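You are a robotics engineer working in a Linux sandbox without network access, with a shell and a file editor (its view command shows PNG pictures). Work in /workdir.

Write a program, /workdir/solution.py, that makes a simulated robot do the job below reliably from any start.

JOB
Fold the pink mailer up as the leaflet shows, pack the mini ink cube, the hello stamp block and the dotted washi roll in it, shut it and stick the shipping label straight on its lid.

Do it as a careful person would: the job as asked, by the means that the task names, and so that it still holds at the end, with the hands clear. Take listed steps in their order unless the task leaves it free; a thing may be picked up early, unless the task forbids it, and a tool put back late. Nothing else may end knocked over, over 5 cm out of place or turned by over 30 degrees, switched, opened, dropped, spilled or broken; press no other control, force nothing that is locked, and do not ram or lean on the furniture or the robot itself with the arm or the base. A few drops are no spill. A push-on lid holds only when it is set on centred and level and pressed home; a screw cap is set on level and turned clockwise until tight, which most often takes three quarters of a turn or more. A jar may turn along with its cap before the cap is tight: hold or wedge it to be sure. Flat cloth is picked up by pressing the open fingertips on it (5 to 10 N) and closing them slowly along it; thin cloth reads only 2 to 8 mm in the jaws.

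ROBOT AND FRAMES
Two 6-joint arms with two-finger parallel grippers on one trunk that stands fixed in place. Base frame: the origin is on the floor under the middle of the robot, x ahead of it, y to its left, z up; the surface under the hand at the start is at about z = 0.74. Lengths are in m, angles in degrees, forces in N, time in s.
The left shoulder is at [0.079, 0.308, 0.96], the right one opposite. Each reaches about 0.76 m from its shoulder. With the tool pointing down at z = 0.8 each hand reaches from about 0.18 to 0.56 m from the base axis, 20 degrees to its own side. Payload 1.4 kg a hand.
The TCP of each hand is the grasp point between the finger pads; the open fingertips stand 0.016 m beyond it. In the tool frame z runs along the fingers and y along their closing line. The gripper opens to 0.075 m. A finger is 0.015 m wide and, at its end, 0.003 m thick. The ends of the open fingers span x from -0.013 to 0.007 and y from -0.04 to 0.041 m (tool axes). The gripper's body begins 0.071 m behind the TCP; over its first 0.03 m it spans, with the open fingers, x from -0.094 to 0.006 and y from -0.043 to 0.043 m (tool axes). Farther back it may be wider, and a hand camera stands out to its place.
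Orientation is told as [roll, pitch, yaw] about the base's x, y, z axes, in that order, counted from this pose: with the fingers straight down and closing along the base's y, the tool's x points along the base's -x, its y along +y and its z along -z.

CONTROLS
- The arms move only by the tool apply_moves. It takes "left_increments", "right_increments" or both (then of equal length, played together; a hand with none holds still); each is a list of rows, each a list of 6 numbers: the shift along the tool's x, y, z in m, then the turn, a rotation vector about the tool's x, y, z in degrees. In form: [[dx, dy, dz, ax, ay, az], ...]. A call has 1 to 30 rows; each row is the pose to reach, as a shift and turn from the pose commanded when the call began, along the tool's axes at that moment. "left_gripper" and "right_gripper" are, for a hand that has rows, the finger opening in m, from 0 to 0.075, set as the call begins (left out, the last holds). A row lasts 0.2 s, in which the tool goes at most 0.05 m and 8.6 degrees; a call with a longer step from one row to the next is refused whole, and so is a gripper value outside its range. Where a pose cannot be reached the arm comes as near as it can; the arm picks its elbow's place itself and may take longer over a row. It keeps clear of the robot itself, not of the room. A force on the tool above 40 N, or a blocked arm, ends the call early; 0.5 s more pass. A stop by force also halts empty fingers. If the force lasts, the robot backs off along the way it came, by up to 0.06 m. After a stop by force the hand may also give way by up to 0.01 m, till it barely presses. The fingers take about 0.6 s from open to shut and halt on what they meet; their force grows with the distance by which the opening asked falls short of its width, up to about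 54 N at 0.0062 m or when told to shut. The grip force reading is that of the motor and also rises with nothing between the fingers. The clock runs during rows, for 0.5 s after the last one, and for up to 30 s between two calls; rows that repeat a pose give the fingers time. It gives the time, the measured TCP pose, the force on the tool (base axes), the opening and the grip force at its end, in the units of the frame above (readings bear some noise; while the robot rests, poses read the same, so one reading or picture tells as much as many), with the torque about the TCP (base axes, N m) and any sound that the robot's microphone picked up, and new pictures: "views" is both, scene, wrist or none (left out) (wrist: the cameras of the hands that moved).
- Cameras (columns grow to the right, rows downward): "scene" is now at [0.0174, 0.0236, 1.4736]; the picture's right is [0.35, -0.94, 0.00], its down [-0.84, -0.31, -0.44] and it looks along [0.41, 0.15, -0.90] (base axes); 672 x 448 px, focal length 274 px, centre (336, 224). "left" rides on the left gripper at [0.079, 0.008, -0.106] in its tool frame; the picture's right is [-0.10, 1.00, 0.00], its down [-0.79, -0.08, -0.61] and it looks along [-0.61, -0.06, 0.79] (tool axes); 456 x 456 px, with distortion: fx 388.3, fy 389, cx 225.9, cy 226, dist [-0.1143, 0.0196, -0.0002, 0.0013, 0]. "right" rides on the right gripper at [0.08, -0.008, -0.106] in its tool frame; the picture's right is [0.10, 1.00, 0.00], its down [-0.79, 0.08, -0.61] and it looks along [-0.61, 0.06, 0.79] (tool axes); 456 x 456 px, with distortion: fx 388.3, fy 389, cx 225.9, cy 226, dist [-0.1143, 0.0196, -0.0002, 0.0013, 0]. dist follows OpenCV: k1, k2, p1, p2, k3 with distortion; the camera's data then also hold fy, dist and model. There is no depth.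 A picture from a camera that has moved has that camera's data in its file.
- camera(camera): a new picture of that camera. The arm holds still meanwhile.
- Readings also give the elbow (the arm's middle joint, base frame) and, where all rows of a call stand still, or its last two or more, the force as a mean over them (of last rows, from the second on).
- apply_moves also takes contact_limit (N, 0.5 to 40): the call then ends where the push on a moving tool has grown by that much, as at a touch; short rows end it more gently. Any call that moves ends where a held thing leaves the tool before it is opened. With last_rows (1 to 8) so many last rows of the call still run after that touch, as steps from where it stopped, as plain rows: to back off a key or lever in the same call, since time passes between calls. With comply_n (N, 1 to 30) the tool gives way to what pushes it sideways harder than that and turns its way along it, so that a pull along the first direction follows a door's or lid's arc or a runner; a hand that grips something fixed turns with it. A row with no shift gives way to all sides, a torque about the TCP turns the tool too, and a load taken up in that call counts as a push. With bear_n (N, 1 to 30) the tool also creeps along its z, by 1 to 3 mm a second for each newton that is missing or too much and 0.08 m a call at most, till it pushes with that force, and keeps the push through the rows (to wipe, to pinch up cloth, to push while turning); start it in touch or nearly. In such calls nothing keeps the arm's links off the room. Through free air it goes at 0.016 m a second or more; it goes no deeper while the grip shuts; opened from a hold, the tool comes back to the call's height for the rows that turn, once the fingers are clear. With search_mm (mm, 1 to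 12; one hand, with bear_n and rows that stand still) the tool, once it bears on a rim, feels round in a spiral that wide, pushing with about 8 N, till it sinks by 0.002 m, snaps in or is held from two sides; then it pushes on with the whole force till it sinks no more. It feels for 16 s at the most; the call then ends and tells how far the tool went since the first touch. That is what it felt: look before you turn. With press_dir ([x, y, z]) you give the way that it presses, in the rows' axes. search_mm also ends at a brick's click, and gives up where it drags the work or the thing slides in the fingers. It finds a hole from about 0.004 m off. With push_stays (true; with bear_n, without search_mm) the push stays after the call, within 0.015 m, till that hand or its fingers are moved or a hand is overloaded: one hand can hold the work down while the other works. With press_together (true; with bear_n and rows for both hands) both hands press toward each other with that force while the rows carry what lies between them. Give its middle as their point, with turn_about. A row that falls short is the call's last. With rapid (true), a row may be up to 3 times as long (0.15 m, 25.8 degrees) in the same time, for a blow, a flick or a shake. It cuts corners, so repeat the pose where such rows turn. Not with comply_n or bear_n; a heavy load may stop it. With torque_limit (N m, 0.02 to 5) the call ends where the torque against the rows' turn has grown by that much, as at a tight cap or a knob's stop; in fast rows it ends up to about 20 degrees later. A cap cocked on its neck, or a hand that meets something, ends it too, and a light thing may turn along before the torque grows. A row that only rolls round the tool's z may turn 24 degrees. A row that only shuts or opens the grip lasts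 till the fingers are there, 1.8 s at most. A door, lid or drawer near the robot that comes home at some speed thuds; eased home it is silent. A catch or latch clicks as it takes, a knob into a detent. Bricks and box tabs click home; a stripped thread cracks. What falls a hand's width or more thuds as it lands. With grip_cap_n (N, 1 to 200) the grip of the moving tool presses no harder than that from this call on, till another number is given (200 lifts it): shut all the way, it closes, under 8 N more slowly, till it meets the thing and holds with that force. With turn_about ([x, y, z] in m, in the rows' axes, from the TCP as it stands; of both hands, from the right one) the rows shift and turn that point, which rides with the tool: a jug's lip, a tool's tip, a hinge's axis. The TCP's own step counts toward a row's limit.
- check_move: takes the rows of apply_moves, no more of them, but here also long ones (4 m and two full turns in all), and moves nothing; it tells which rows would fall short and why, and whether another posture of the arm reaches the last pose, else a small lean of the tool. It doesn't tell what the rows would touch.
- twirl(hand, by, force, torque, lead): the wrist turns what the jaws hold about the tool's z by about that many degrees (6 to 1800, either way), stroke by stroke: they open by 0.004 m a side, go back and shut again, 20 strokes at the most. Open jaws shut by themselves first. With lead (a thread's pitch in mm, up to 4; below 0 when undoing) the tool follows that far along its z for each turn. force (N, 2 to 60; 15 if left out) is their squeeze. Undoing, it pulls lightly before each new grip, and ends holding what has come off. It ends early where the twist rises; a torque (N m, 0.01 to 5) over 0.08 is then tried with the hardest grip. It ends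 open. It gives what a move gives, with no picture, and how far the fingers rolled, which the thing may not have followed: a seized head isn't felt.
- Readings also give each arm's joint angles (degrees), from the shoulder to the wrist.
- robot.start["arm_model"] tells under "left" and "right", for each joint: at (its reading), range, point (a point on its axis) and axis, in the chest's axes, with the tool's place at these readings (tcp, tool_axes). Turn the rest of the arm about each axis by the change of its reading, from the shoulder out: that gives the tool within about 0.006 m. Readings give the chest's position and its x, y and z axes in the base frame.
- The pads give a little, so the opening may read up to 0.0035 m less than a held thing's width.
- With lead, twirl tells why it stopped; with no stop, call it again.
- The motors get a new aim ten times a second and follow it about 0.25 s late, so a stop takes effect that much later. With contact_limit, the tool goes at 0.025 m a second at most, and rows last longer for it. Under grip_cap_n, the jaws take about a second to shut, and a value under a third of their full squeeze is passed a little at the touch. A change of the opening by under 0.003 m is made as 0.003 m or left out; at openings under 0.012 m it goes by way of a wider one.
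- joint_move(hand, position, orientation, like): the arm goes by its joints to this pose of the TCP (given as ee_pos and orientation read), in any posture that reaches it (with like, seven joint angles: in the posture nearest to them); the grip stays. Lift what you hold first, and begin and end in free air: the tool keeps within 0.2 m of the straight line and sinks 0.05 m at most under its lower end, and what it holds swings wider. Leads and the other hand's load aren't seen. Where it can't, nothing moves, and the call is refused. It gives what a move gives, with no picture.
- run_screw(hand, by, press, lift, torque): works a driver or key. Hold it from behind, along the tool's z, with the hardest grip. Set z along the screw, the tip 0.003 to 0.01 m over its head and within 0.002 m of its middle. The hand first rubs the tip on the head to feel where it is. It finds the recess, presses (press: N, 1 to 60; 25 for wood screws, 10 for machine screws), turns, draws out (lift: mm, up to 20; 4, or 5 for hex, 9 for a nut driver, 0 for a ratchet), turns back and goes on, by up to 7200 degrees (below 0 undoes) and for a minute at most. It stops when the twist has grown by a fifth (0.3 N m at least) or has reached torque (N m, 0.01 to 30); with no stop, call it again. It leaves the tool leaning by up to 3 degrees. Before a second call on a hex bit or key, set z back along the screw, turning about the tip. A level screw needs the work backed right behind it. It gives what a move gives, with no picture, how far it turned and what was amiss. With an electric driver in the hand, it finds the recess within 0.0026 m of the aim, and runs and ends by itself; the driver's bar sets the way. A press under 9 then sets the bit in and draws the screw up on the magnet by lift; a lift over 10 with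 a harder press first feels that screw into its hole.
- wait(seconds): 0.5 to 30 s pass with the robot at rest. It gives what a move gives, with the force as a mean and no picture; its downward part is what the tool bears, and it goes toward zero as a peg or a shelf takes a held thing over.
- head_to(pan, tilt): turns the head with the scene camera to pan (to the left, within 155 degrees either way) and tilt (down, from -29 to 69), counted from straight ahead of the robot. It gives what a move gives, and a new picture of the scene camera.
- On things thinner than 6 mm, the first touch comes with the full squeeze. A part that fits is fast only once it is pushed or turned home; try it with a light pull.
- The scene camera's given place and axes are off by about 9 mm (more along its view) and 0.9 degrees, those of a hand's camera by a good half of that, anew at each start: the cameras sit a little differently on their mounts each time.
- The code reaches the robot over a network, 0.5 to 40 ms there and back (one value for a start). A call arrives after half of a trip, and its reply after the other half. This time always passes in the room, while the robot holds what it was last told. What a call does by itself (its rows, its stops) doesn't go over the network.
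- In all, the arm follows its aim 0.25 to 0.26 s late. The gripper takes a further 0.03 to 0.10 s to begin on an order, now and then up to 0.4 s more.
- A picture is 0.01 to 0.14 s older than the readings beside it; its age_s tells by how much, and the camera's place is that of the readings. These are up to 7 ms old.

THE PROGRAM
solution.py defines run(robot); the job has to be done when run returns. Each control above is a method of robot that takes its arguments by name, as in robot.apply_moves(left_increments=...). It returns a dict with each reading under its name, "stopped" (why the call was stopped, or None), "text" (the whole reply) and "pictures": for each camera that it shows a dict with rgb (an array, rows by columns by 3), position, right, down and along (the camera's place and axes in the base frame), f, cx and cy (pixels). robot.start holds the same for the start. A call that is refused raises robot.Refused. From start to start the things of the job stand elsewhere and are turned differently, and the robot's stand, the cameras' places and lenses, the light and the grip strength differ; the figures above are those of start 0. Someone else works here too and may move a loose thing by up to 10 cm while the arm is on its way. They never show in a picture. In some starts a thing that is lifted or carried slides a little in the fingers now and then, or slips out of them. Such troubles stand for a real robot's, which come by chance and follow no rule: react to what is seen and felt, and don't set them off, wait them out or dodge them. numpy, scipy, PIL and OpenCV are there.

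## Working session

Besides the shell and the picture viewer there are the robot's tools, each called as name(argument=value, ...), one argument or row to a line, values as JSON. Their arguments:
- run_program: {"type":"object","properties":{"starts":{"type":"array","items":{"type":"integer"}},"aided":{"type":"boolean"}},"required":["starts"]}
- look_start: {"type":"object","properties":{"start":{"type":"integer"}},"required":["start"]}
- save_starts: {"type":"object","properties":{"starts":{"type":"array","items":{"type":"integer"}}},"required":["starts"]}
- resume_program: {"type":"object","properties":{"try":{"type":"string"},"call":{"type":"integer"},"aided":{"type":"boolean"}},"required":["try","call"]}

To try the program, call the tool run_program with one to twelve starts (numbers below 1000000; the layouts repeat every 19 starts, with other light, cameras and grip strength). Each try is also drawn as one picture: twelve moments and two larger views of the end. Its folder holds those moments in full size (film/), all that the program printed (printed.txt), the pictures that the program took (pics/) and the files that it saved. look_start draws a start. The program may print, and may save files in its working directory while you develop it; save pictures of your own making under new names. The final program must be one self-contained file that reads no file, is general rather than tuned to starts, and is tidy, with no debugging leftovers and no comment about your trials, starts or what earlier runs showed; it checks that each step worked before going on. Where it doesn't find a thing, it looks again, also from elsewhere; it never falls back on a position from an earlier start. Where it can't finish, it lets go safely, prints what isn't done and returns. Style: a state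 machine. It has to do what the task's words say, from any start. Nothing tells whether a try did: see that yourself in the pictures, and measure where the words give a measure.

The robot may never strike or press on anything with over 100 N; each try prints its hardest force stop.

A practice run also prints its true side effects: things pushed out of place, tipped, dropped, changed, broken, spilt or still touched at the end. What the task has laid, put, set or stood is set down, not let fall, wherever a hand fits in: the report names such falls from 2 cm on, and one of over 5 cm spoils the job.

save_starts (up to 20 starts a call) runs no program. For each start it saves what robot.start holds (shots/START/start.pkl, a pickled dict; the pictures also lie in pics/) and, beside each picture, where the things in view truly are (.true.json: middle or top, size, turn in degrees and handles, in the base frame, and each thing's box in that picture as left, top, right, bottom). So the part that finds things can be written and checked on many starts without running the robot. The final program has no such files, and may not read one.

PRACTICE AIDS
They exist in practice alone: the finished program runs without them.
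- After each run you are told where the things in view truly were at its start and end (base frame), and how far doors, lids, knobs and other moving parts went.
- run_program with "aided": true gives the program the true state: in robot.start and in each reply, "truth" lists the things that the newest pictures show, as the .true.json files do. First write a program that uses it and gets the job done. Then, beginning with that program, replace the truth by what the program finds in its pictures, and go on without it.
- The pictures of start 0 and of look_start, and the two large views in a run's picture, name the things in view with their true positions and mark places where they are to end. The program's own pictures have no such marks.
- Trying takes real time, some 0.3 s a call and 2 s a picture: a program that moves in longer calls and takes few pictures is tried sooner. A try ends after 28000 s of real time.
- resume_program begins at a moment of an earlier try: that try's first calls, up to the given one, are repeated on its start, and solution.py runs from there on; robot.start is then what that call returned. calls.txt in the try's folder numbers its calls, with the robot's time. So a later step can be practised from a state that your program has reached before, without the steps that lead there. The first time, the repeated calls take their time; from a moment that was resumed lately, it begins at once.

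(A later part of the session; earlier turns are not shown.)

resume_program(
  try="007_start1",
  call=36,
  aided=true,
)

```text
start 1: the program ran to its end; ended at 132 s after 87 calls; force stops 0; side effects: km box is still touched; picture: runs/037_start1/film.png
truly, at the start (base frame, m): pink mailer middle [0.352, 0.001, 0.75], turned -89.0 degrees; mini ink cube middle [0.571, 0.204, 0.758], turned 100.0 degrees; pink mailer inside top [0.356, 0.001, 0.752], turned -89.0 degrees; hello stamp block middle [0.514, 0.273, 0.758], turned 81.0 degrees; dotted washi roll middle [0.395, 0.386, 0.757], turned 137.0 degrees; shipping label middle [0.446, -0.313, 0.824], turned -89.0 degrees; pink mailer right front ear middle [0.277, -0.102, 0.75], turned to -0.0 degrees (shut 90.0, open 0.0); pink mailer front wall middle [0.274, 0.0, 0.75], turned to 0.0 degrees (shut 90.0, open 0.0); pink mailer right outer wall middle [0.353, -0.109, 0.75], turned to 0.0 degrees (shut 90.0, open 0.0); pink mailer right wall top middle [0.354, -0.139, 0.75], turned to -0.0 degrees (shut 90.0, open 0.0); pink mailer right inner wall middle [0.354, -0.168, 0.75], turned to -0.0 degrees (shut 90.0, open 0.0); pink mailer right back ear middle [0.43, -0.1, 0.75], turned to 0.0 degrees (shut 90.0, open 0.0); pink mailer left front ear middle [0.274, 0.102, 0.75], turned to -0.0 degrees (shut 90.0, open 0.0); pink mailer back wall middle [0.43, 0.002, 0.75], turned to -0.0 degrees (shut 90.0, open 0.0); green project mat middle [0.427, 0.002, 0.744], turned -89.0 degrees; pink mailer left inner wall middle [0.35, 0.17, 0.75], turned to -0.0 degrees (shut 90.0, open 0.0)
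truly, at the end (base frame, m): pink mailer middle [0.352, 0.001, 0.75], turned -89.0 degrees; mini ink cube middle [0.571, 0.204, 0.758], turned 100.0 degrees; pink mailer inside top [0.356, 0.001, 0.752], turned -89.0 degrees; hello stamp block middle [0.514, 0.273, 0.758], turned 81.0 degrees; dotted washi roll middle [0.395, 0.386, 0.757], turned 137.0 degrees; shipping label middle [0.446, -0.313, 0.824], turned -89.0 degrees; pink mailer right outer wall middle [0.353, -0.109, 0.751], turned to 0.0 degrees (shut 90.0, open 0.0); pink mailer right wall top middle [0.354, -0.138, 0.751], turned to -0.0 degrees (shut 90.0, open 0.0); pink mailer right front ear middle [0.276, -0.102, 0.751], turned to 0.0 degrees (shut 90.0, open 0.0); pink mailer right back ear middle [0.43, -0.1, 0.751], turned to 0.0 degrees (shut 90.0, open 0.0); pink mailer front wall middle [0.274, 0.0, 0.751], turned to 0.0 degrees (shut 90.0, open 0.0); green project mat middle [0.427, 0.002, 0.744], turned -89.0 degrees; pink mailer back wall middle [0.43, 0.003, 0.751], turned to 0.2 degrees (shut 90.0, open 0.0); pink mailer right inner wall middle [0.354, -0.167, 0.751], turned to -0.0 degrees (shut 90.0, open 0.0); pink mailer left back ear middle [0.427, 0.105, 0.751], turned to 0.0 degrees (shut 90.0, open 0.0); pink mailer left lid wing middle [0.505, 0.095, 0.751], turned to 0.6 degrees (shut 90.0, open 0.0)
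truly, parts that move: pink mailer right front ear turns from 90 (shut) to 0 (open) degrees: -0 at the start, -0 to -0 on the way, 0 at the end; pink mailer front wall turns from 90 (shut) to 0 (open) degrees: 0 at the start, 0 to 0 on the way, 0 at the end; pink mailer right outer wall turns from 90 (shut) to 0 (open) degrees: 0 at the start, 0 to 0 on the way, 0 at the end; pink mailer right wall top turns from 90 (shut) to 0 (open) degrees: -0 at the start, -0 to -0 on the way, -0 at the end; pink mailer right inner wall turns from 90 (shut) to 0 (open) degrees: -0 at the start, -0 to -0 on the way, -0 at the end; pink mailer right back ear turns from 90 (shut) to 0 (open) degrees: 0 at the start, 0 to 0 on the way, 0 at the end; pink mailer left front ear turns from 90 (shut) to 0 (open) degrees: -0 at the start, -0 to -0 on the way, -0 at the end; pink mailer back wall turns from 90 (shut) to 0 (open) degrees: -0 at the start, -0 to 12.5 on the way, 0.2 at the end
```

```bash
cd /workdir && cat $(dev/last)/log.txt
```

```text
[41] look ls box [352.    1.1   0.3] T352,1,1 agr 0.91/419 
== checkpoint 41 held t=67.8
[44] down l[180.2  80.9   6.8] e[2.6 0.8 0.6] g39.9 T352,1,1 
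[45] seat l[176.4  80.    7.1] e[1.6 0.9 0.9] g40.3 T352,1,1 
g40 lean35 tilt8 N2: 3:1.1/0.4/0.0 6:3.1/1.9/0.7 9:5.4/3.6/1.4
[48] top l[172.7  78.9  26.8] e[-0.4 -0.1 -1.3] g40.3 T352,1,1 back:5 lid:4 lw:1
[52] down l[179.8  81.1   6.6] e[2.1 1.  0.4] g39.9 T352,1,1 lw:1
[53] seat l[176.4  80.    6.7] e[1.6 0.9 0.5] g40.3 T352,1,1 lw:1
g40 lean35 tilt8 N3: 3:0.7/0.1/1.3 6:3.1/2.0/1.3 9:5.1/3.5/1.6
[56] top l[171.9  79.   25.2] e[-1.2 -0.  -2.9] g40.3 T352,1,1 back:5 lid:4 lw:2
[60] down l[180.6  80.7   5.9] e[2.9 1.2 0.6] g39.9 T352,1,1 lw:1
[61] seat l[173.   78.6   5.6] e[-1.8  0.1  0.3] g40.3 T352,1,1 lw:1
g40 lean25 tilt8 N3: 3:1.0/0.4/1.4 6:3.1/1.9/1.4 9:5.0/3.4/1.5
[64] top l[171.4  78.7  24.1] e[-1.8  0.2 -3.1] g40.3 T352,1,1 back:5 lid:3 lw:2
[68] down l[180.4  82.2   7.5] e[2.8 1.5 0.5] g39.9 T352,1,1 lw:1
[69] seat l[173.7  77.5   6.9] e[-1.  -2.2 -0. ] g40.3 T352,1,1 lw:1
g40 lean45 tilt8 N3: 3:1.7/0.9/1.2 6:3.7/2.5/1.2 9:5.7/4.0/1.3
[72] top l[172.5  77.4  27.9] e[-0.5 -2.3 -1. ] g40.3 T352,1,1 back:6 lid:4 lw:1
[76] down l[181.8  82.4   9.4] e[3.3 2.  0.9] g39.9 T352,1,1 lw:1
[77] seat l[173.7  80.2   9.9] e[-1.9  0.9  1.4] g40.3 T352,1,1 lw:1
g40 lean35 tilt15 N3: 3:1.3/0.6/0.9 6:2.8/1.7/0.9 9:5.0/3.4/1.5
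[80] top l[171.4  80.6  27.3] e[-2.5  1.3 -3.1] g40.3 T352,1,1 back:5 lid:3 lw:2
[84] down l[198.4  87.9   3.5] e[0.6 0.9 0.1] g0.0 T352,1,1 lw:1
[85] seat l[193.3  86.8   3.6] e[-1.7  0.8  0.2] g0.0 T352,1,1 lw:1
g-4 lean35 tilt0 N3: 3:1.4/0.8/1.8 6:3.8/2.7/2.2 9:5.1/3.7/2.8
[88] top l[192.1  86.7  22.5] e[-1.2  0.6 -2.9] g0.0 T352,1,1 back:5 lid:4 lw:3
[92] down l[201.   88.4   3.1] e[ 3.2  1.4 -0.3] g0.0 T352,1,1 lw:1
[93] seat l[193.5  85.7   3.5] e[-1.4 -0.3  0. ] g0.0 T352,1,1 lw:1
g-4 lean35 tilt0 N4: 3:0.5/0.2/1.2 6:3.2/2.3/2.5 9:4.8/3.6/3.2
[96] top l[191.8  85.7  21.2] e[-1.5 -0.3 -4.2] g0.0 T352,1,1 back:5 lid:4 lw:3
[100] down l[200.1  90.4   3.7] e[2.  3.3 0.4] g0.0 T352,1,1 lw:1
[101] seat l[190.9  87.6   3.7] e[-4.4  1.5  0.4] g0.0 T352,1,1 lw:1
g-4 lean35 tilt5 N5: 3:1.2/0.8/1.6 6:3.7/2.6/2.4 9:5.0/3.8/2.6
[104] top l[189.4  87.8  22.4] e[-4.1  1.7 -2.8] g0.0 T352,1,1 back:5 lid:4 lw:3
[108] down l[178.3  81.6   6.3] e[0.6 1.5 0.2] g39.9 T352,1,1 lw:1
[109] seat l[173.6  79.7   6.6] e[-1.2  0.7  0.4] g40.3 T352,1,1 lw:1
g40 lean35 tilt8 N3: 3:0.8/0.1/1.2 6:3.4/2.1/1.2 9:5.2/3.5/1.6 15:8.2/6.2/3.0 22:12.5/9.6/4.6 29:0.2/-0.3/0.6 36:0.2/nan/0.6 43:0.2/nan/0.6 50:0.2/nan/0.6 57:0.2/nan/0.6
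[119] top l[ 90.1  79.7 110. ] e[-20.9   0.6 -13.6] g39.9 T352,1,1 lw:1
[123] look lrs box [351.9   1.1   0.6] T352,1,1 agr 0.78/438 lw=0(1)
```

```bash
cd /workdir && cat > dev/e3.py <<'EOF'
def padpose(p,az,g,lean,tilt,cam=90):
    s=about(vec(*p),tilt*vec(-sin(az),cos(az),0))@stance(p,az+cam,lean,az+cam)
    k=-np.sign(s[:3,1]@vec(cos(az),sin(az),0))
    return s@frame((-6*(lean>0),k*g/2,0))
def main(robot):
    j=restore(robot); b=j.body; tr=j.tracker; B=tr.box; b.view('scene')
    def P(a,out=0,dz=0): 
        return B@padpose((51.5+140*cos(a)+out*cos(19),90+out*sin(19),140*sin(a)+dz),19,g,lean,tilt)
    for g,lean,tilt,N in((40,35,8,4),(40,35,8,5.5),(-4,35,0,5.5),(-4,35,0,7)):
        b.move('left',P(0,8,12),gap=max(g,0)); b.move('left',P(0,7,1),speed=40); b.move('left',P(0,3,0),speed=20,push=(-.5,0,-1))
        b.move('left',P(0,0,0),push=(-N*.95,-N*.32,-.7)); b.view('left'); log(f'g{g} lean{lean} tilt{tilt} N{N}:')
        for A in(range(4,25,4),range(28,37,4)):
            b.move('left',*[P(a) for a in A],speed=60,push=[(-N*.95*cos(a)-sin(a),-N*.32,1*cos(a)-N*sin(a)) for a in A]); st(j,'top',['left'])
        ok=ang('back')+ang('lid')>10
        b.move('left',P(a,25),P(10,25)); b.view('scene'); st(j,'rest',[])
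        if ok: break
    b.move('left',P(10,25,80))
    def P(a,out=0,dz=0): 
        return B@padpose((-51.5-52.8*cos(a)-out,45,52.8*sin(a)+dz),180,g,lean,tilt,-90)
    g,lean,tilt=40,20,8
    b.swing({'left':P(0,8,60)},grips={'left':g})
    for g,lean,tilt,N in((40,20,8,4),(40,20,8,6),(40,0,8,4),(40,0,8,6),(40,0,8,8),(40,0,20,6),(40,0,35,6)):
      try:
        b.move('left',P(0,8,12),gap=max(g,0)); b.move('left',P(0,7,1),speed=40); b.move('left',P(0,3,0),speed=20,push=(.5,0,-1))
        b.move('left',P(0,0,0),push=(N,0,-.7)); b.view('left'); out=f'g{g} lean{lean} tilt{tilt} N{N}:'
        for A in(range(5,16,5),range(20,31,5),range(35,46,5)):
            b.move('left',*[P(a) for a in A],speed=60,push=[(N*cos(a)+2*sin(a),0,2*cos(a)-N*sin(a)) for a in A]); out+=f' {ang("front")}'
            if not ang('front')>3: break
        log(out); ok=ang('front')>10
        b.move('left',P(A[-1],25),P(10,25)); st(j,'rest',[])
        if ok: break
      except Trouble as e: log(e)
    sync(j,'left','right','scene')
EOF
python dev/build.py dev/e3.py runs/037_start1/c0041.pkl
```

```text
(no output)
```

resume_program(
  try="037_start1",
  call=41,
  aided=true,
)

```text
start 1: the program ran to its end; ended at 74 s after 8 calls; force stops 0; side effects: km box is still touched; picture: runs/038_start1/film.png
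truly, at the start (base frame, m): pink mailer middle [0.352, 0.001, 0.75], turned -89.0 degrees; mini ink cube middle [0.571, 0.204, 0.758], turned 100.0 degrees; pink mailer inside top [0.356, 0.001, 0.752], turned -89.0 degrees; hello stamp block middle [0.514, 0.273, 0.758], turned 81.0 degrees; dotted washi roll middle [0.395, 0.386, 0.757], turned 137.0 degrees; shipping label middle [0.446, -0.313, 0.824], turned -89.0 degrees; pink mailer right front ear middle [0.277, -0.102, 0.75], turned to -0.0 degrees (shut 90.0, open 0.0); pink mailer front wall middle [0.274, 0.0, 0.75], turned to 0.0 degrees (shut 90.0, open 0.0); pink mailer right outer wall middle [0.353, -0.109, 0.75], turned to 0.0 degrees (shut 90.0, open 0.0); pink mailer right wall top middle [0.354, -0.139, 0.75], turned to -0.0 degrees (shut 90.0, open 0.0); pink mailer right inner wall middle [0.354, -0.168, 0.75], turned to -0.0 degrees (shut 90.0, open 0.0); pink mailer right back ear middle [0.43, -0.1, 0.75], turned to 0.0 degrees (shut 90.0, open 0.0); pink mailer left front ear middle [0.274, 0.102, 0.75], turned to -0.0 degrees (shut 90.0, open 0.0); pink mailer back wall middle [0.43, 0.002, 0.75], turned to -0.0 degrees (shut 90.0, open 0.0); green project mat middle [0.427, 0.002, 0.744], turned -89.0 degrees; pink mailer left inner wall middle [0.35, 0.17, 0.75], turned to -0.0 degrees (shut 90.0, open 0.0)
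truly, at the end (base frame, m): pink mailer middle [0.352, 0.001, 0.75], turned -89.0 degrees; mini ink cube middle [0.571, 0.204, 0.758], turned 100.0 degrees; pink mailer inside top [0.356, 0.001, 0.752], turned -89.0 degrees; hello stamp block middle [0.514, 0.273, 0.758], turned 81.0 degrees; dotted washi roll middle [0.395, 0.386, 0.757], turned 137.0 degrees; shipping label middle [0.446, -0.313, 0.824], turned -89.0 degrees; pink mailer right outer wall middle [0.353, -0.109, 0.751], turned to 0.0 degrees (shut 90.0, open 0.0); pink mailer right wall top middle [0.354, -0.139, 0.751], turned to -0.0 degrees (shut 90.0, open 0.0); pink mailer left lid wing middle [0.506, 0.094, 0.754], turned to 0.6 degrees (shut 90.0, open 0.0); pink mailer right front ear middle [0.277, -0.102, 0.751], turned to 0.0 degrees (shut 90.0, open 0.0); pink mailer right back ear middle [0.43, -0.1, 0.752], turned to 0.0 degrees (shut 90.0, open 0.0); pink mailer front wall middle [0.274, 0.0, 0.75], turned to 0.0 degrees (shut 90.0, open 0.0); green project mat middle [0.427, 0.002, 0.744], turned -89.0 degrees; pink mailer back wall middle [0.43, 0.002, 0.752], turned to 2.4 degrees (shut 90.0, open 0.0); pink mailer left back ear middle [0.427, 0.104, 0.752], turned to 0.0 degrees (shut 90.0, open 0.0); pink mailer right inner wall middle [0.354, -0.168, 0.751], turned to -0.0 degrees (shut 90.0, open 0.0)
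truly, parts that move: pink mailer right front ear turns from 90 (shut) to 0 (open) degrees: -0 at the start, -0 to -0 on the way, 0 at the end; pink mailer front wall turns from 90 (shut) to 0 (open) degrees: 0 at the start, 0 to 0 on the way, 0 at the end; pink mailer right outer wall turns from 90 (shut) to 0 (open) degrees: 0 at the start, 0 to 0 on the way, 0 at the end; pink mailer right wall top turns from 90 (shut) to 0 (open) degrees: -0 at the start, -0 to -0 on the way, -0 at the end; pink mailer right inner wall turns from 90 (shut) to 0 (open) degrees: -0 at the start, -0 to -0 on the way, -0 at the end; pink mailer right back ear turns from 90 (shut) to 0 (open) degrees: 0 at the start, 0 to 0 on the way, 0 at the end; pink mailer left front ear turns from 90 (shut) to 0 (open) degrees: -0 at the start, -0 to -0 on the way, -0 at the end; pink mailer back wall turns from 90 (shut) to 0 (open) degrees: -0 at the start, -0 to 13.7 on the way, 2.4 at the end
```

```bash
cd /workdir && cat $(dev/last)/log.txt
```

```text
g40 lean35 tilt8 N4:
[48] top l[161.2  79.1  57.4] e[-1.6  0.1 -5.7] g40.3 T352,1,1 back:14 lid:11 lw:5
[49] top l[119.6  77.8  74.7] e[-28.5  -1.3 -13.8] g39.9 T352,1,1 back:2 lw:1
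Traceback (most recent call last):
  File "solution.py", line 946, in run
    try: main(robot)
         ~~~~^^^^^^^
  File "solution.py", line 964, in main
    b.move('left',P(a,25),P(10,25)); b.view('scene'); st(j,'rest',[])
                    ^
NameError: name 'a' is not defined. Did you mean: 'A'?
```

```bash
cd /workdir && sed -i "s/b.move('left',P(a,25),P(10,25)); b.view/b.move('left',P(36,25),P(10,25)); b.view/; s/in((40,35,8,4),(40,35,8,5.5),(-4,35,0,5.5),(-4,35,0,7))/in((40,35,8,6.5),(-4,35,0,7))/" dev/e3.py && python dev/build.py dev/e3.py runs/037_start1/c0041.pkl
```

```text
(no output)
```

resume_program(
  try="037_start1",
  call=41,
  aided=true,
)

```text
start 1: the program ran to its end; ended at 111 s after 49 calls; force stops 0; side effects: km mat is still touched; km box is still touched; picture: runs/039_start1/film.png
truly, at the start (base frame, m): pink mailer middle [0.352, 0.001, 0.75], turned -89.0 degrees; mini ink cube middle [0.571, 0.204, 0.758], turned 100.0 degrees; pink mailer inside top [0.356, 0.001, 0.752], turned -89.0 degrees; hello stamp block middle [0.514, 0.273, 0.758], turned 81.0 degrees; dotted washi roll middle [0.395, 0.386, 0.757], turned 137.0 degrees; shipping label middle [0.446, -0.313, 0.824], turned -89.0 degrees; pink mailer right front ear middle [0.277, -0.102, 0.75], turned to -0.0 degrees (shut 90.0, open 0.0); pink mailer front wall middle [0.274, 0.0, 0.75], turned to 0.0 degrees (shut 90.0, open 0.0); pink mailer right outer wall middle [0.353, -0.109, 0.75], turned to 0.0 degrees (shut 90.0, open 0.0); pink mailer right wall top middle [0.354, -0.139, 0.75], turned to -0.0 degrees (shut 90.0, open 0.0); pink mailer right inner wall middle [0.354, -0.168, 0.75], turned to -0.0 degrees (shut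 90.0, open 0.0); pink mailer right back ear middle [0.43, -0.1, 0.75], turned to 0.0 degrees (shut 90.0, open 0.0); pink mailer left front ear middle [0.274, 0.102, 0.75], turned to -0.0 degrees (shut 90.0, open 0.0); pink mailer back wall middle [0.43, 0.002, 0.75], turned to -0.0 degrees (shut 90.0, open 0.0); green project mat middle [0.427, 0.002, 0.744], turned -89.0 degrees; pink mailer left inner wall middle [0.35, 0.17, 0.75], turned to -0.0 degrees (shut 90.0, open 0.0)
truly, at the end (base frame, m): pink mailer middle [0.353, 0.002, 0.75], turned -90.0 degrees; mini ink cube middle [0.571, 0.204, 0.758], turned 100.0 degrees; pink mailer inside top [0.357, 0.002, 0.752], turned -90.0 degrees; hello stamp block middle [0.514, 0.273, 0.758], turned 81.0 degrees; dotted washi roll middle [0.395, 0.386, 0.757], turned 137.0 degrees; shipping label middle [0.446, -0.313, 0.824], turned -89.0 degrees; pink mailer front wall middle [0.276, 0.002, 0.751], turned to 0.5 degrees (shut 90.0, open 0.0); pink mailer right outer wall middle [0.354, -0.108, 0.751], turned to 0.1 degrees (shut 90.0, open 0.0); pink mailer left front ear middle [0.276, 0.104, 0.751], turned to 0.0 degrees (shut 90.0, open 0.0); pink mailer right wall top middle [0.354, -0.138, 0.751], turned to -0.0 degrees (shut 90.0, open 0.0); pink mailer right front ear middle [0.277, -0.101, 0.751], turned to 0.0 degrees (shut 90.0, open 0.0); pink mailer right back ear middle [0.43, -0.1, 0.752], turned to 0.0 degrees (shut 90.0, open 0.0); green project mat middle [0.427, 0.002, 0.744], turned -89.0 degrees; pink mailer back wall middle [0.431, 0.002, 0.752], turned to 3.7 degrees (shut 90.0, open 0.0); pink mailer right inner wall middle [0.354, -0.167, 0.751], turned to -0.0 degrees (shut 90.0, open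 0.0); pink mailer left outer wall middle [0.353, 0.112, 0.751], turned to 0.0 degrees (shut 90.0, open 0.0)
truly, parts that move: pink mailer right front ear turns from 90 (shut) to 0 (open) degrees: -0 at the start, -0 to -0 on the way, 0 at the end; pink mailer front wall turns from 90 (shut) to 0 (open) degrees: 0 at the start, 0 to 0.9 on the way, 0.5 at the end; pink mailer right outer wall turns from 90 (shut) to 0 (open) degrees: 0 at the start, 0 to 0.1 on the way, 0.1 at the end; pink mailer right wall top turns from 90 (shut) to 0 (open) degrees: -0 at the start, -0 to -0 on the way, -0 at the end; pink mailer right inner wall turns from 90 (shut) to 0 (open) degrees: -0 at the start, -0 to -0 on the way, -0 at the end; pink mailer right back ear turns from 90 (shut) to 0 (open) degrees: 0 at the start, 0 to 0 on the way, 0 at the end; pink mailer left front ear turns from 90 (shut) to 0 (open) degrees: -0 at the start, -0 to -0 on the way, 0 at the end; pink mailer back wall turns from 90 (shut) to 0 (open) degrees: -0 at the start, -0 to 23.1 on the way, 3.7 at the end
```

```bash
cd /workdir && cat $(dev/last)/log.txt
```

```text
g40 lean35 tilt8 N6.5:
[48] top l[160.1  78.5  56.8] e[-2.6 -0.6 -6.3] g40.6 T352,1,1 back:13 lid:12 lw:6
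[49] top l[147.2  78.8  81.5] e[-0.9 -0.3 -6.9] g40.3 T352,1,1 back:23 lid:14 lw:7
[51] rest  T352,1,1 back:4 lid:-2
g40 lean20 tilt8 N4: 0.9
[60] rest  T352,1,1 front:1 back:4
g40 lean20 tilt8 N6: 0.6
[67] rest  T353,2,0 front:1 back:4
  call 71 apply_moves {'left hand out of reach, approached as far as the arm can': 'row 1 (row 1: the arm would meet the other arm; short by 0.021 m and 4.0 degrees)'}
a move was cut short (left hand out of reach, approached as far as the arm can)
  call 74 apply_moves {'left hand out of reach, approached as far as the arm can': 'row 1 (row 1: the arm would meet the other arm; short by 0.007 m and 1.0 degrees)'}
a move was cut short (left hand out of reach, approached as far as the arm can)
  call 78 apply_moves {'left hand out of reach, approached as far as the arm can': 'row 1 (row 1: the arm would meet the other arm; short by 0.024 m and 5.0 degrees)'}
a move was cut short (left hand out of reach, approached as far as the arm can)
g40 lean0 tilt20 N6: 0.5
[85] rest  T353,2,0 back:4
  call 86 apply_moves {'left hand out of reach, approached as far as the arm can': "row 3 (row 3: the arm would meet the robot's body; short by 0.003 m and 3.0 degrees)"}
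a move was cut short (left hand out of reach, approached as far as the arm can)
[90] look lrs box [353.1   1.9  -0.1] T353,2,0 agr 0.76/281 back=2(4) lo=-2(0)
```

```bash
cd /workdir && for r in 015 016 017 018 019 020; do echo == $r; head -14 runs/${r}_start1/log.txt | cut -c1-230; done
```

```text
== 015
[41] look ls box [352.    1.1   0.3] T352,1,1 agr 0.93/236 
[43] L0 F3 l[-107.7   23.9   -1.6] e[-0.3 -1.1 -1.1] g0.0 T352,1,1 
[44] pushed l[-105.1   23.2   -1.4] e[ 1.2 -1.8 -0.9] g0.0 T352,1,1 
[45] a3 l[-104.8   23.     0.6] e[ 1.4 -2.  -1.7] g0.0 T352,1,1 front:2
[46] a7 l[-104.8   22.7    2. ] e[ 1.1 -2.3 -4. ] g0.0 T352,1,1 front:3
[47] a15 l[-94.9  18.7  11.5] e[ 9.6 -6.3 -1.7] g0.0 T352,1,1 
[49] L0 F6 l[-107.8   24.1   -1.6] e[-0.5 -0.9 -1.1] g0.0 T352,1,1 
[50] pushed l[-104.2   22.1   -1.3] e[ 2.1 -2.9 -0.8] g0.0 T352,1,1 
[51] a3 l[-104.    22.1    0.5] e[ 2.2 -2.9 -1.8] g0.0 T352,1,1 front:1
[53] look lr box [352.    1.1   0.3] T352,1,1 agr 0.01/1 front=0(1)
[54] a7 l[-104.2   22.     3.4] e[ 1.8 -3.  -2.6] g0.0 T352,1,1 front:4
[55] a15 l[-103.1   22.1    7.8] e[ 1.4 -2.9 -5.4] g0.0 T352,1,1 front:9
[57] L0 F9 l[-107.6   23.6   -1.5] e[-0.3 -1.4 -1. ] g0.0 T352,1,1 
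[58] pushed l[-103.5   22.1   -1.5] e[ 2.8 -2.9 -1. ] g0.0 T352,1,1 
== 016
[41] look ls box [352.    1.1   0.3] T352,1,1 agr 0.94/229 
[44] pushed l[-102.9   22.3   -0.8] e[ 1.4 -2.7  0.2] g0.0 r[ 21.7 -17.4  -2. ] e[-3.3 -2.4 -4. ] g0.0 T352,1,1 
[45] 30 l[-51.6   5.3  29.7] e[ 45.9 -19.7   5.2] g0.0 T353,1,0 
Traceback (most recent call last):
  File "solution.py", line 927, in run
    try: main(robot)
         ~~~~^^^^^^^
  File "solution.py", line 941, in main
    b.move('left',*[P(a,51,-1) for a in A],speed=60,push=[F(a,np.interp(a,(20,70),(9,3))) for a in A]); st(j,str(A[-1]),['left']); assert ang('front')>15
                                                                                                                                          ^^^^^^^^^^^^^^^
AssertionError

== 017
[41] look ls box [352.    1.1   0.3] T352,1,1 agr 0.93/229 
N6 L0 3:0.1(-104,-0.7) 6:1.5(-104,0.9) 9:4.0(-104,2.8) 12:5.5(-103,4.5) 15:7.5(-103,6.2) 18:9.0(-103,7.6) 21:11.1(-102,9.4) 24:-0.0(-72,21.3)
N9 L0 3:1.4(-103,0.5) 6:2.1(-103,1.0) 9:3.4(-103,2.4) 12:5.5(-102,4.3) 15:7.1(-102,5.8) 18:9.3(-102,7.7) 21:-0.0(-58,21.5)
N6 L-10 3:1.0(-102,0.2) 6:1.1(-102,0.2) 9:2.8(-101,1.8) 12:4.0(-101,3.2) 15:6.6(-101,5.5) 18:8.5(-100,7.5) 21:10.1(-100,8.9) 24:12.3(-99,10.7) 28:-0.0(-70,20.4)
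N6 L15 3:0.6(-100,-0.3) 6:2.8(-100,1.7) 9:4.9(-100,4.2) 12:0.6(-80,18.0)
N12 L0 3:0.8(-99,-0.3) 6:1.6(-99,0.3) 9:3.7(-99,2.4) 12:5.4(-99,4.0) 15:6.7(-99,5.0) 18:9.3(-98,7.5) 21:12.0(-94,10.8) 24:12.1(-93,11.1) 28:13.0(-93,12.2) 32:-0.0(-35,35.6)
Traceback (most recent call last):
  File "solution.py", line 927, in run
    try: main(robot)
         ~~~~^^^^^^^
  File "solution.py", line 948, in main
    assert ang('front')>30
           ^^^^^^^^^^^^^^^
AssertionError
== 018
[41] look ls box [352.    1.1   0.3] T352,1,1 agr 0.94/229 
  call 45 apply_moves {'left hand out of reach, approached as far as the arm can': 'row 1 (row 1: the arm would meet the other arm; short by 0.037 m and 8.0 degrees)'}
^^^^^^^^^^^^^^^^^^
  File "solution.py", line 759, in follow
    self.play(joint_paths, pushes, grips, **options)
    ~~~~~~~~~^^^^^^^^^^^^^^^^^^^^^^^^^^^^^^^^^^^^^^^
  File "solution.py", line 746, in play
    self.send(commands, grips, **options)
    ~~~~~~~~~^^^^^^^^^^^^^^^^^^^^^^^^^^^^
  File "solution.py", line 731, in send
    raise Trouble(f"a move was cut short ({problem}: {self.reply.get(problem, '')})")
<run_path>.Trouble: a move was cut short (left hand out of reach, approached as far as the arm can: row 1 (row 1: the arm would meet the other arm; short by 0.037 m and 8.0 degrees))

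== 019
[41] look ls box [352.    1.1   0.3] T352,1,1 agr 0.91/222 
N5 g0 L-5 D12 3:0.1(-0.8) 7:3.2(2.1) 11:5.7(4.4) 15:8.5(6.8) 18:9.6(8.0) 21:11.3(9.8) 24:12.7(11.2) 28:-0.0(22.6)
N4 g50 L3 D1 3:0.8(0.2) 7:1.8(1.2) 11:4.5(3.6) 15:8.5(7.2) 18:9.7(8.6) 21:-0.0(10.4)
N6 g50 L3 D1 3:0.6(-0.1) 7:2.1(1.3) 11:4.7(3.6) 15:6.4(5.3) 18:8.6(7.4) 21:10.4(9.1) 24:11.7(10.4) 28:-0.0(24.0)
N6 g50 L3 D10 3:0.0(-0.5) 7:1.9(1.3) 11:4.3(3.5) 15:7.0(5.8) 18:8.6(7.4) 21:10.0(8.8) 24:12.1(10.9) 28:13.2(11.9) 32:-0.0(27.6)
N8 g50 L10 D1 3:0.1(0.0) 7:1.7(1.7) 11:3.9(3.9) 15:7.4(6.8) 18:9.6(8.8) 21:10.4(9.5) 24:11.2(11.1) 28:-0.0(26.0)
N6 g50 L20 D5 3:0.1(1.3) 7:1.6(2.9) 11:1.0(15.7)
N8 g75 L2 D3 3:0.9(-0.8) 7:0.9(-0.8) 11:3.8(2.1) 15:6.9(4.7) 18:7.9(5.9) 21:9.5(7.2) 24:11.0(8.6) 28:13.0(10.6) 32:15.8(13.6) 36:19.1(16.4) 42:23.9(20.6) 50:32.1(27.2) 60:10.9(39.9)
Traceback (most recent call last):
  File "solution.py", line 927, in run
    try: main(robot)
         ~~~~^^^^^^^
  File "solution.py", line 951, in main
    assert ang('front')>30
== 020
[41] look ls box [352.    1.1   0.3] T352,1,1 agr 0.91/223 
prelift 5 0.6 1.2
prelift 7 3.2 1.0
prelift 9 5.2 1.3
prelift 12 8.0 0.8
N6 g0 L0 pre 1.4 seated 1.3 7:3.5(1.4) 15:8.8(6.4) 21:13.5(10.8) 24:14.3(11.7) 28:15.0(12.8) 32:18.9(16.5) 36:23.4(20.2) 42:29.3(25.4) 50:37.7(31.0) 60:14.2(44.5)
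N7 g0 L-5 pre 15.8 seated 15.7 7:19.7(2.8) 15:26.8(8.7) 21:32.6(13.5) 24:33.9(14.4) 28:37.9(17.6) 32:42.2(20.8) 36:48.6(24.8) 42:51.0(26.6) 50:59.7(31.6) 60:66.5(36.0) 70:70.3(39.4)
[101] rest  T353,2,0 front:33
[104] 90 l[-52.1  24.5  45.6] e[  1.2 -17.5   5.6] g0.0 T354,2,0 front:91
[105] off  T354,2,0 front:44
[107] 90 l[-52.   25.8  44.6] e[  1.3 -16.2   4.6] g0.0 T354,2,0 front:91
[108] 90 l[-51.9  26.   44.6] e[  1.4 -16.    4.6] g0.0 T354,2,0 front:91
[109] off  T354,2,0 front:53
[111] 170 l[-25.9  32.3  23.1] e[-12.   -9.7  16.1] g0.0 T354,2,0 front:140 lfe:-10 rfe:-10
```

```bash
cd /workdir && cat > dev/e3.py <<'EOF'
def padpose(p,az,g,lean,tilt,cam=90):
    s=about(vec(*p),tilt*vec(-sin(az),cos(az),0))@stance(p,az+cam,lean,az+cam)
    k=-np.sign(s[:3,1]@vec(cos(az),sin(az),0))
    return s@frame((-6*(lean>0),k*g/2,0))
def main(robot):
    j=restore(robot); b=j.body; tr=j.tracker; B=tr.box; b.view('scene')
    def P(a,out=0,dz=0): 
        return B@padpose((51.5+140*cos(a)+out*cos(19),90+out*sin(19),140*sin(a)+dz),19,g,lean,tilt)
    for g,lean,tilt,N in((-4,45,10,6.5),(-4,45,10,8),(40,45,8,6.5)):
        b.move('left',P(0,8,12),gap=max(g,0)); b.move('left',P(0,7,1),speed=40); b.move('left',P(0,3,0),speed=20,push=(-.5,0,-1))
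        b.move('left',P(0,0,0),push=(-N*.95,-N*.32,-.7)); b.view('left'); log(f'g{g} lean{lean} tilt{tilt} N{N}:')
        A=range(4,61,4); n=lambda a:np.interp(a,(30,60),(N,4.5))
        b.move('left',*[P(a) for a in A],speed=60,push=[(-n(a)*.95*cos(a)-sin(a),-n(a)*.32,1*cos(a)-n(a)*sin(a)) for a in A]); st(j,'top',['left'])
        ok=ang('back')+ang('lid')>10
        b.move('left',P(60,10),P(45,25),P(20,25)); b.view('scene'); st(j,'rest',[])
        if ok: break
    def Q(a,r,y,lean,tilt,az=10,off=3,drop=0): return B@padpose((51.5+r*cos(a)+off*sin(a),y,1.35+r*sin(a)-off*cos(a)-drop),az,0,lean,tilt)
    E=lambda a:Q(a,140,82,45,10,10,3,20)
    b.move('left',shifted(E(10),vec(8,0,0))); b.move('left',*[E(a) for a in range(10,101,10)]); st(j,'100',['left'])
    b.move('left',*[E(a) for a in range(90,39,-10)]); st(j,'rest',[]); sync(j,'left','right','scene'); B=tr.box
    H=lambda z:B@stance((-5,-150,z),-90,35,-90)
    b.move('right',shifted(b.goal('right'),25*EZ),H(25),gap=75); b.move('right',H(5),speed=40); b.move('right',H(3),push=(0,0,-14)); checkpoint(j,'back45'); b.view('scene')
    b.move('left',*[E(a) for a in range(50,101,10)],*[Q(a,120,80,45,5) for a in(110,120,130,138)]); st(j,'138',['left'])
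    b.move('left',Q(138,90,60,35,0,0),Q(138,44,40,20,10,0)); st(j,'slid',['left'])
    for a,f in((142,6),(147,10),(152,14),(157,18),(160,22)):
        b.move('left',Q(a,44,40,20,10,0),push=(-f*sin(a)*.7,0,f*cos(a))); st(j,f'f{f} {b.reply["left_wrist_force"]}',['left'])
    b.note(j.robot.wait(seconds=8)); st(j,'8s',['left']); sync(j,'left','right','scene')
    b.move('left',Q(140,44,40,20,10,0)); st(j,'140',['left'])
    b.move('left',*[Q(a,44,40,20,10,0,3+(140-a)*.5) for a in range(130,69,-10)]); st(j,'off',['left']); sync(j,'left','right','scene'); checkpoint(j,'back')
EOF
python dev/build.py dev/e3.py runs/037_start1/c0041.pkl
```

```text
(no output)
```

resume_program(
  try="037_start1",
  call=41,
  aided=true,
)

```text
start 1: the program ran to its end; ended at 137 s after 54 calls; force stops 0; side effects: km box right inner is still touched; picture: runs/040_start1/film.png
truly, at the start (base frame, m): pink mailer middle [0.352, 0.001, 0.75], turned -89.0 degrees; mini ink cube middle [0.571, 0.204, 0.758], turned 100.0 degrees; pink mailer inside top [0.356, 0.001, 0.752], turned -89.0 degrees; hello stamp block middle [0.514, 0.273, 0.758], turned 81.0 degrees; dotted washi roll middle [0.395, 0.386, 0.757], turned 137.0 degrees; shipping label middle [0.446, -0.313, 0.824], turned -89.0 degrees; pink mailer right front ear middle [0.277, -0.102, 0.75], turned to -0.0 degrees (shut 90.0, open 0.0); pink mailer front wall middle [0.274, 0.0, 0.75], turned to 0.0 degrees (shut 90.0, open 0.0); pink mailer right outer wall middle [0.353, -0.109, 0.75], turned to 0.0 degrees (shut 90.0, open 0.0); pink mailer right wall top middle [0.354, -0.139, 0.75], turned to -0.0 degrees (shut 90.0, open 0.0); pink mailer right inner wall middle [0.354, -0.168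, 0.75], turned to -0.0 degrees (shut 90.0, open 0.0); pink mailer right back ear middle [0.43, -0.1, 0.75], turned to 0.0 degrees (shut 90.0, open 0.0); pink mailer left front ear middle [0.274, 0.102, 0.75], turned to -0.0 degrees (shut 90.0, open 0.0); pink mailer back wall middle [0.43, 0.002, 0.75], turned to -0.0 degrees (shut 90.0, open 0.0); green project mat middle [0.427, 0.002, 0.744], turned -89.0 degrees; pink mailer left inner wall middle [0.35, 0.17, 0.75], turned to -0.0 degrees (shut 90.0, open 0.0)
truly, at the end (base frame, m): pink mailer middle [0.352, 0.002, 0.75], turned -89.0 degrees; mini ink cube middle [0.571, 0.204, 0.758], turned 100.0 degrees; pink mailer inside top [0.356, 0.002, 0.752], turned -89.0 degrees; dotted washi roll middle [0.395, 0.386, 0.757], turned 137.0 degrees; shipping label middle [0.446, -0.313, 0.824], turned -89.0 degrees; pink mailer right inner wall middle [0.354, -0.167, 0.75], turned to 0.2 degrees (shut 90.0, open 0.0); pink mailer right wall top middle [0.354, -0.138, 0.75], turned to -0.2 degrees (shut 90.0, open 0.0); pink mailer right outer wall middle [0.354, -0.108, 0.75], turned to -0.0 degrees (shut 90.0, open 0.0); pink mailer back wall middle [0.43, 0.003, 0.751], turned to 1.8 degrees (shut 90.0, open 0.0); pink mailer lid middle [0.504, 0.004, 0.768], turned to 17.0 degrees (shut 90.0, open 0.0); green project mat middle [0.427, 0.002, 0.744], turned -89.0 degrees; pink mailer left lid wing middle [0.503, 0.095, 0.769], turned to 0.5 degrees (shut 90.0, open 0.0); pink mailer left back ear middle [0.427, 0.105, 0.751], turned to 0.0 degrees (shut 90.0, open 0.0); pink mailer right front ear middle [0.277, -0.102, 0.751], turned to 0.0 degrees (shut 90.0, open 0.0); pink mailer right back ear middle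 [0.43, -0.099, 0.751], turned to 0.0 degrees (shut 90.0, open 0.0); pink mailer tuck flap middle [0.572, 0.005, 0.792], turned to 0.0 degrees (shut 90.0, open 0.0)
truly, parts that move: pink mailer right front ear turns from 90 (shut) to 0 (open) degrees: -0 at the start, -0 to -0 on the way, 0 at the end; pink mailer front wall turns from 90 (shut) to 0 (open) degrees: 0 at the start, 0 to 0 on the way, 0 at the end; pink mailer right outer wall turns from 90 (shut) to 0 (open) degrees: 0 at the start, 0 to 0 on the way, -0 at the end; pink mailer right wall top turns from 90 (shut) to 0 (open) degrees: -0 at the start, -0.2 to -0 on the way, -0.2 at the end; pink mailer right inner wall turns from 90 (shut) to 0 (open) degrees: -0 at the start, -0 to 0.2 on the way, 0.2 at the end; pink mailer right back ear turns from 90 (shut) to 0 (open) degrees: 0 at the start, 0 to 0 on the way, 0 at the end; pink mailer left front ear turns from 90 (shut) to 0 (open) degrees: -0 at the start, -0 to -0 on the way, -0 at the end; pink mailer back wall turns from 90 (shut) to 0 (open) degrees: -0 at the start, -0 to 19 on the way, 1.8 at the end
```

```bash
cd /workdir && cat $(dev/last)/log.txt
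```

```text
g-4 lean45 tilt10 N6.5:
[48] top l[ 94.8  85.7 105.4] e[-30.7  -1.2 -19.7] g0.0 T352,1,1 lw:1
[50] rest  T352,1,1 lw:1
g-4 lean45 tilt10 N8:
[56] top l[ 96.4  85.5 105.3] e[-29.   -1.3 -19.8] g0.0 T352,1,1 
[58] rest  T352,1,1 
g40 lean45 tilt8 N6.5:
[64] top l[ 88.5  77.5 110. ] e[-16.2  -2.2 -18.2] g40.3 T352,1,1 back:19 lid:68 lw:7
[66] rest  T352,1,1 back:2 lid:27 lw:1
[68] 100 l[ 31.8  77.9 122.7] e[ 0.2 -0.1 -1.3] g39.9 T352,1,1 back:2
[69] rest  T352,1,1 back:2 lid:17
[73] look lrs box [352.    1.1   0.6] T352,1,1 agr 0.65/382 back=2(2) lid=17(17)
== checkpoint 76 back45 t=113.4
[78] 138 l[-35.7  76.4  88. ] e[-1.2  0.5 -0.1] g39.9 T352,1,1 z1 t0 
[79] slid l[18.8 34.3 35.5] e[-2.3 -0.1  0.5] g39.9 T352,2,1 z1 t0 back:2
[80] f6 [3.7, -1.3, -0.3] l[ 1.  39.7 26.8] e[-18.    5.3  -6. ] g39.9 T352,2,1 z1 t0 back:2
[81] f10 [0.3, 0.4, 1.0] l[-15.   49.8  14.3] e[-31.6  15.4 -15.5] g39.9 T352,2,1 z1 t0 
[82] f14 [3.4, -1.3, 4.1] l[-19.   51.9  10.1] e[-33.4  17.5 -16.6] g39.9 T352,2,1 back:2
[83] f18 [2.5, -0.8, 13.9] l[-19.   52.1   8.9] e[-31.6  17.8 -14.4] g39.9 T352,2,1 back:2
[84] f22 [2.7, -0.5, 21.0] l[-19.6  52.8   7.8] e[-31.1  18.4 -13.4] g39.5 T352,2,1 back:2
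[85] 8s l[-20.1  53.2   7.4] e[-31.6  18.8 -13.8] g39.5 T352,2,1 back:2
[89] look lrs box [351.9   1.6   0.7] T352,2,1 agr 0.78/384 front=-1(0) back=1(2) lid=17 lo=-1(0) lfe=-1(-0) ro=-1(-0)
[90] 140 l[12.1 40.  22.1] e[ -8.    6.2 -11.8] g39.9 T352,2,1 back:2
[91] off l[103.   33.7  31.8] e[0.3 0.1 0.1] g39.9 T352,2,1 front:2 back:2 lid:17
[95] look lrs box [351.9   1.7   0.7] T352,2,1 agr 0.84/528 front=0(2) back=2(2) lid=17(17) lo=-1 lfe=-1 lbe=-1(0)
== checkpoint 95 back t=137.2
```

```bash
cd /workdir && tail -n +15 runs/020_start1/log.txt | cut -c1-200; cat runs/022_start1/log.txt | cut -c1-200 | head; for r in 023 024 025 026 027 028; do echo == $r; grep -v look runs/${r}_start1/log.txt | head -7 | cut -c1-170; done
```

```text
[112] 5N l[-26.9  32.9  20.6] e[-13.6  -9.1  17.6] g0.0 T354,2,0 front:142 lfe:-16 rfe:-16
[113] 10N l[-28.5  33.   17.4] e[-15.2  -9.   14.4] g0.0 T354,2,0 front:145 lfe:-22 rfe:-22
[117] look lsr box [354.    2.1  -0.2] T354,2,0 agr 0.76/359 front=145(145) lfe=-21(-22) rfe=-22(-22)
[118] off  T354,2,0 front:78 lfe:-9 rfe:-9
[122] look lsr box [354.2   2.   -0.3] T354,2,0 agr 0.58/209 front=79(78) lo=-2(0) lt=-1 li=-1 lfe=-8(-9) rfe=-9(-9)
== checkpoint 122 front t=168.5
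[124] back75 l[-64.5  30.4  42.3] e[ 2.9  2.7 -1.2] g0.0 T354,2,0 front:69 lfe:-9 rfe:-9
[125] off  T354,2,0 front:69 lfe:-9 rfe:-9
[126] back60 l[-74.4  25.2  39.5] e[3.8 1.9 0.5] g0.0 T354,2,0 front:57 lfe:-9 rfe:-9
[127] off  T354,2,0 front:61 lfe:-9 rfe:-9
[128] back40 l[-82.   26.6  29.8] e[8.2 3.4 0.8] g0.0 T354,2,0 front:42 lfe:-5 rfe:-5
[129] off  T354,2,0 front:61 lfe:-5 rfe:-5
[130] back20 l[-86.1  28.6  17.4] e[12.   5.5  2. ] g0.0 T354,2,0 front:24 lfe:-2 rfe:-2
[131] off  T354,2,0 front:52 lfe:-5 rfe:-5
[129] look lr box [352.8   1.9  -0.2] T353,2,0 agr 0.53/153 front=78(78) lo=-2(0) li=-1 lfe=-8(-9) rfe=-9(-9)
[131] ear90 l[-24.1  93.   11.7] e[-9.3  6.  -6.8] g0.0 T354,2,0 front:88 lfe:78 rfe:-9
[132] ear150 l[-33.3  52.2  13.1] e[-4.   2.5 -2.3] g0.0 T354,2,0 front:75 lfe:151 rfe:-9
[134] off  T354,2,0 front:74 lfe:90 rfe:-9
[138] look lrs box [353.9   1.8   0.2] T354,2,0 agr 0.74/425 front=74(74) lfe=90(90) rfe=-8(-9)
== checkpoint 141 ear t=201.4
[145] lift l[-15.6 163.4  55.9] e[  4.5 -16.2  -2.4] g0.0 T354,2,0 front:74 lfe:90 rfe:-9
[146] lift l[-17.4 128.3  91.7] e[  3.1 -12.6  -3.9] g0.0 T354,2,0 front:74 lfe:90 rfe:-9
Traceback (most recent call last):
  File "solution.py", line 927, in run
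== 023
pre [3.8, 3.2, 2.9] [0.3, 0.9, 1.0]
pre [4.5, 3.5, 3.3] [0.1, 0.8, 1.0]
[0.0, 0.8, 1.0]
[156] lift l[-23.7 188.3  32.9] e[-1.7 -2.2 -0.9] g0.0 T354,2,0 front:74 lo:10 lt:9 li:8 rfe:-9
[157] lift l[-24.1 172.5  62. ] e[-2.1 -2.3 -2.7] g0.0 T354,2,0 front:74 lo:25 lt:12 li:11 rfe:-9
[158] lift l[-24.3 137.   93.3] e[-2.3 -3.5 -2.3] g0.0 T354,2,0 front:74 lt:13 li:12 lfe:90 rfe:-9
Traceback (most recent call last):
== 024
pre [3.8, 3.1, 2.8] [0.2, 0.9, 1.1]
[0.1, 0.9, 1.1]
[151] lift l[-22.6 188.7  32.1] e[-0.6 -1.8 -1.7] g0.0 T354,2,0 front:74 lo:11 lt:8 li:8 rfe:-9
[152] lift l[-22.8 171.7  62.5] e[-0.8 -3.1 -2.2] g0.0 T354,2,0 front:74 lo:24 lt:13 li:12 rfe:-9
[153] lift l[-23.2 136.9  93. ] e[-1.2 -3.6 -2.7] g0.0 T354,2,0 front:74 lo:50 lt:13 li:12 lfe:90 rfe:-9
[154] up l[-23.2  83.2  90.5] e[-1.2 -1.8  1. ] g0.0 T354,2,0 front:74 back:2 lo:87 lt:7 li:6 lfe:90 rfe:-9
== checkpoint 154 up t=217.0
== 025
pre [3.1, 3.9, 3.7] [1, 0.8, 0.9]
[151] lift l[-21.  213.4  23. ] e[ 1.   2.3 -3.6] g43.7 T354,2,0 front:74 lo:4 lt:9 li:9 rfe:-9
[152] lift l[-21.2 208.9  33.7] e[ 0.8  5.9 -3.4] g43.7 T354,2,0 front:74 lo:5 lt:14 li:14 rfe:-9
[153] lift l[-21.4 197.4  44. ] e[ 0.6  4.9 -1.3] g43.7 T354,2,0 front:74 lt:35 li:17 rfe:-9
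Traceback (most recent call last):
  File "solution.py", line 934, in run
    try: main(robot)
== 026
pre [3.1, 3.4, 3.1] [1, 0.9, 1.0]
[151] lift l[-20.8 215.5  26.5] e[ 1.2  2.1 -3.2] g49.3 T354,2,0 front:74 lo:5 lt:10 li:10 rfe:-9
[152] lift l[-20.9 209.   38.5] e[ 1.1  4.7 -3. ] g49.3 T354,2,0 front:74 lo:5 lt:18 li:15 rfe:-9
[153] lift l[-20.8 192.5  49.3] e[ 1.2  0.1 -1.2] g49.3 T354,2,0 front:74 lt:47 li:15 rfe:-9
[154] curl l[-19.3 152.5  44.2] e[  2.7 -10.1   4.1] g49.7 T354,2,0 front:74 back:2 lt:96 li:12 lfe:90 rfe:-9
== checkpoint 154 curl t=215.1
[155] outer l[-21.5 120.6  66.5] e[ 0.5 -9.4 -2.2] g49.7 T354,2,0 front:74 back:2 lt:48 li:1 lfe:90 rfe:-9
== 027
start [126.2  44.3] [-0.0, 95.8, 12.3]
f2.8 [126.3  44.3] [0.0, 96.0, 12.0]
f2 [126.5  44.3] [-0.0, 96.1, 11.9]
f1 [129.2  44. ] [0.0, 95.4, 9.7]
f0 [132.7  43.3] [-0.0, 92.4, 9.0]
133,40 [133.   41.1] [0.0, 92.3, 8.7]
130,40 [131.5  40.6] [0.0, 93.7, 8.6]
== 028
pre [2.6, 3.9, 3.7] [1, 0.8, 0.9]
[151] lift l[-23.2 215.3  25.9] e[-1.2  2.  -3.8] g49.3 T354,2,0 front:74 lo:4 lt:11 li:10 rfe:-9
[152] lift l[-23.3 209.8  38.3] e[-1.3  5.5 -3.2] g49.3 T354,2,0 front:74 lo:6 lt:16 li:15 rfe:-9
[153] lift l[-23.3 194.1  49.2] e[-1.3  1.6 -1.4] g49.3 T354,2,0 front:74 lt:45 li:15 rfe:-9
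[154] curl l[-24.3 202.7  41.1] e[-2.3 16.   3.7] g49.3 T354,2,0 front:74 lt:36 li:10 rfe:-9
[155] curl l[-23.9 199.4  45.2] e[-1.9 20.4  6.2] g49.0 T354,2,0 front:74 lt:40 li:12 rfe:-9
== checkpoint 155 curl t=216.6
```

```bash
cd /workdir && python - <<'EOF'
s=open('dev/e3.py').read()
a=s.index("    for g,lean,tilt,N in((-4,45"); c=s.index("    def Q(")
s=s[:a]+'''    g,lean,tilt=40,35,5
    for N,top in((4,20),(3,28),(2.5,50)):
        b.move('left',P(0,8,8),gap=max(g,0)); b.move('left',P(0,7,1),speed=40); b.move('left',P(0,3,0),speed=20,push=(-.5,0,-1))
        b.move('left',P(0,0,0),push=(-N*.95,-N*.32,-.7)); b.view('left'); log(f'g{g} lean{lean} tilt{tilt} N{N}:')
        A=list(range(4,top+1,4)); n=lambda a:np.interp(a,(30,60),(N,1))
        F=lambda a,n,t:(-n*.95*cos(a)-t*sin(a),-n*.32,t*cos(a)-n*sin(a))
        b.move('left',*[P(a) for a in A],speed=60,push=[F(a,n(a),1) for a in A]); st(j,'top',['left']); b.note(j.robot.wait(seconds=1.5)); st(j,'held',[])
        A=A[::-1]+[0]; b.move('left',*[P(a) for a in A],P(0,8,2),speed=60,push=[F(a,N*max(0,2*a/top-1),0) for a in A]); st(j,'rest',[])
    b.move('left',P(0,15,8),gap=0)
'''+s[c:]
s=s.replace("b.move('left',P(0,15,8),gap=0)","g=0; b.move('left',P(0,12,8)); b.grip('left',0); assert ang('back')>10")
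open('dev/e3.py','w').write(s)
EOF
python dev/build.py dev/e3.py runs/037_start1/c0041.pkl
```

```text
(no output)
```

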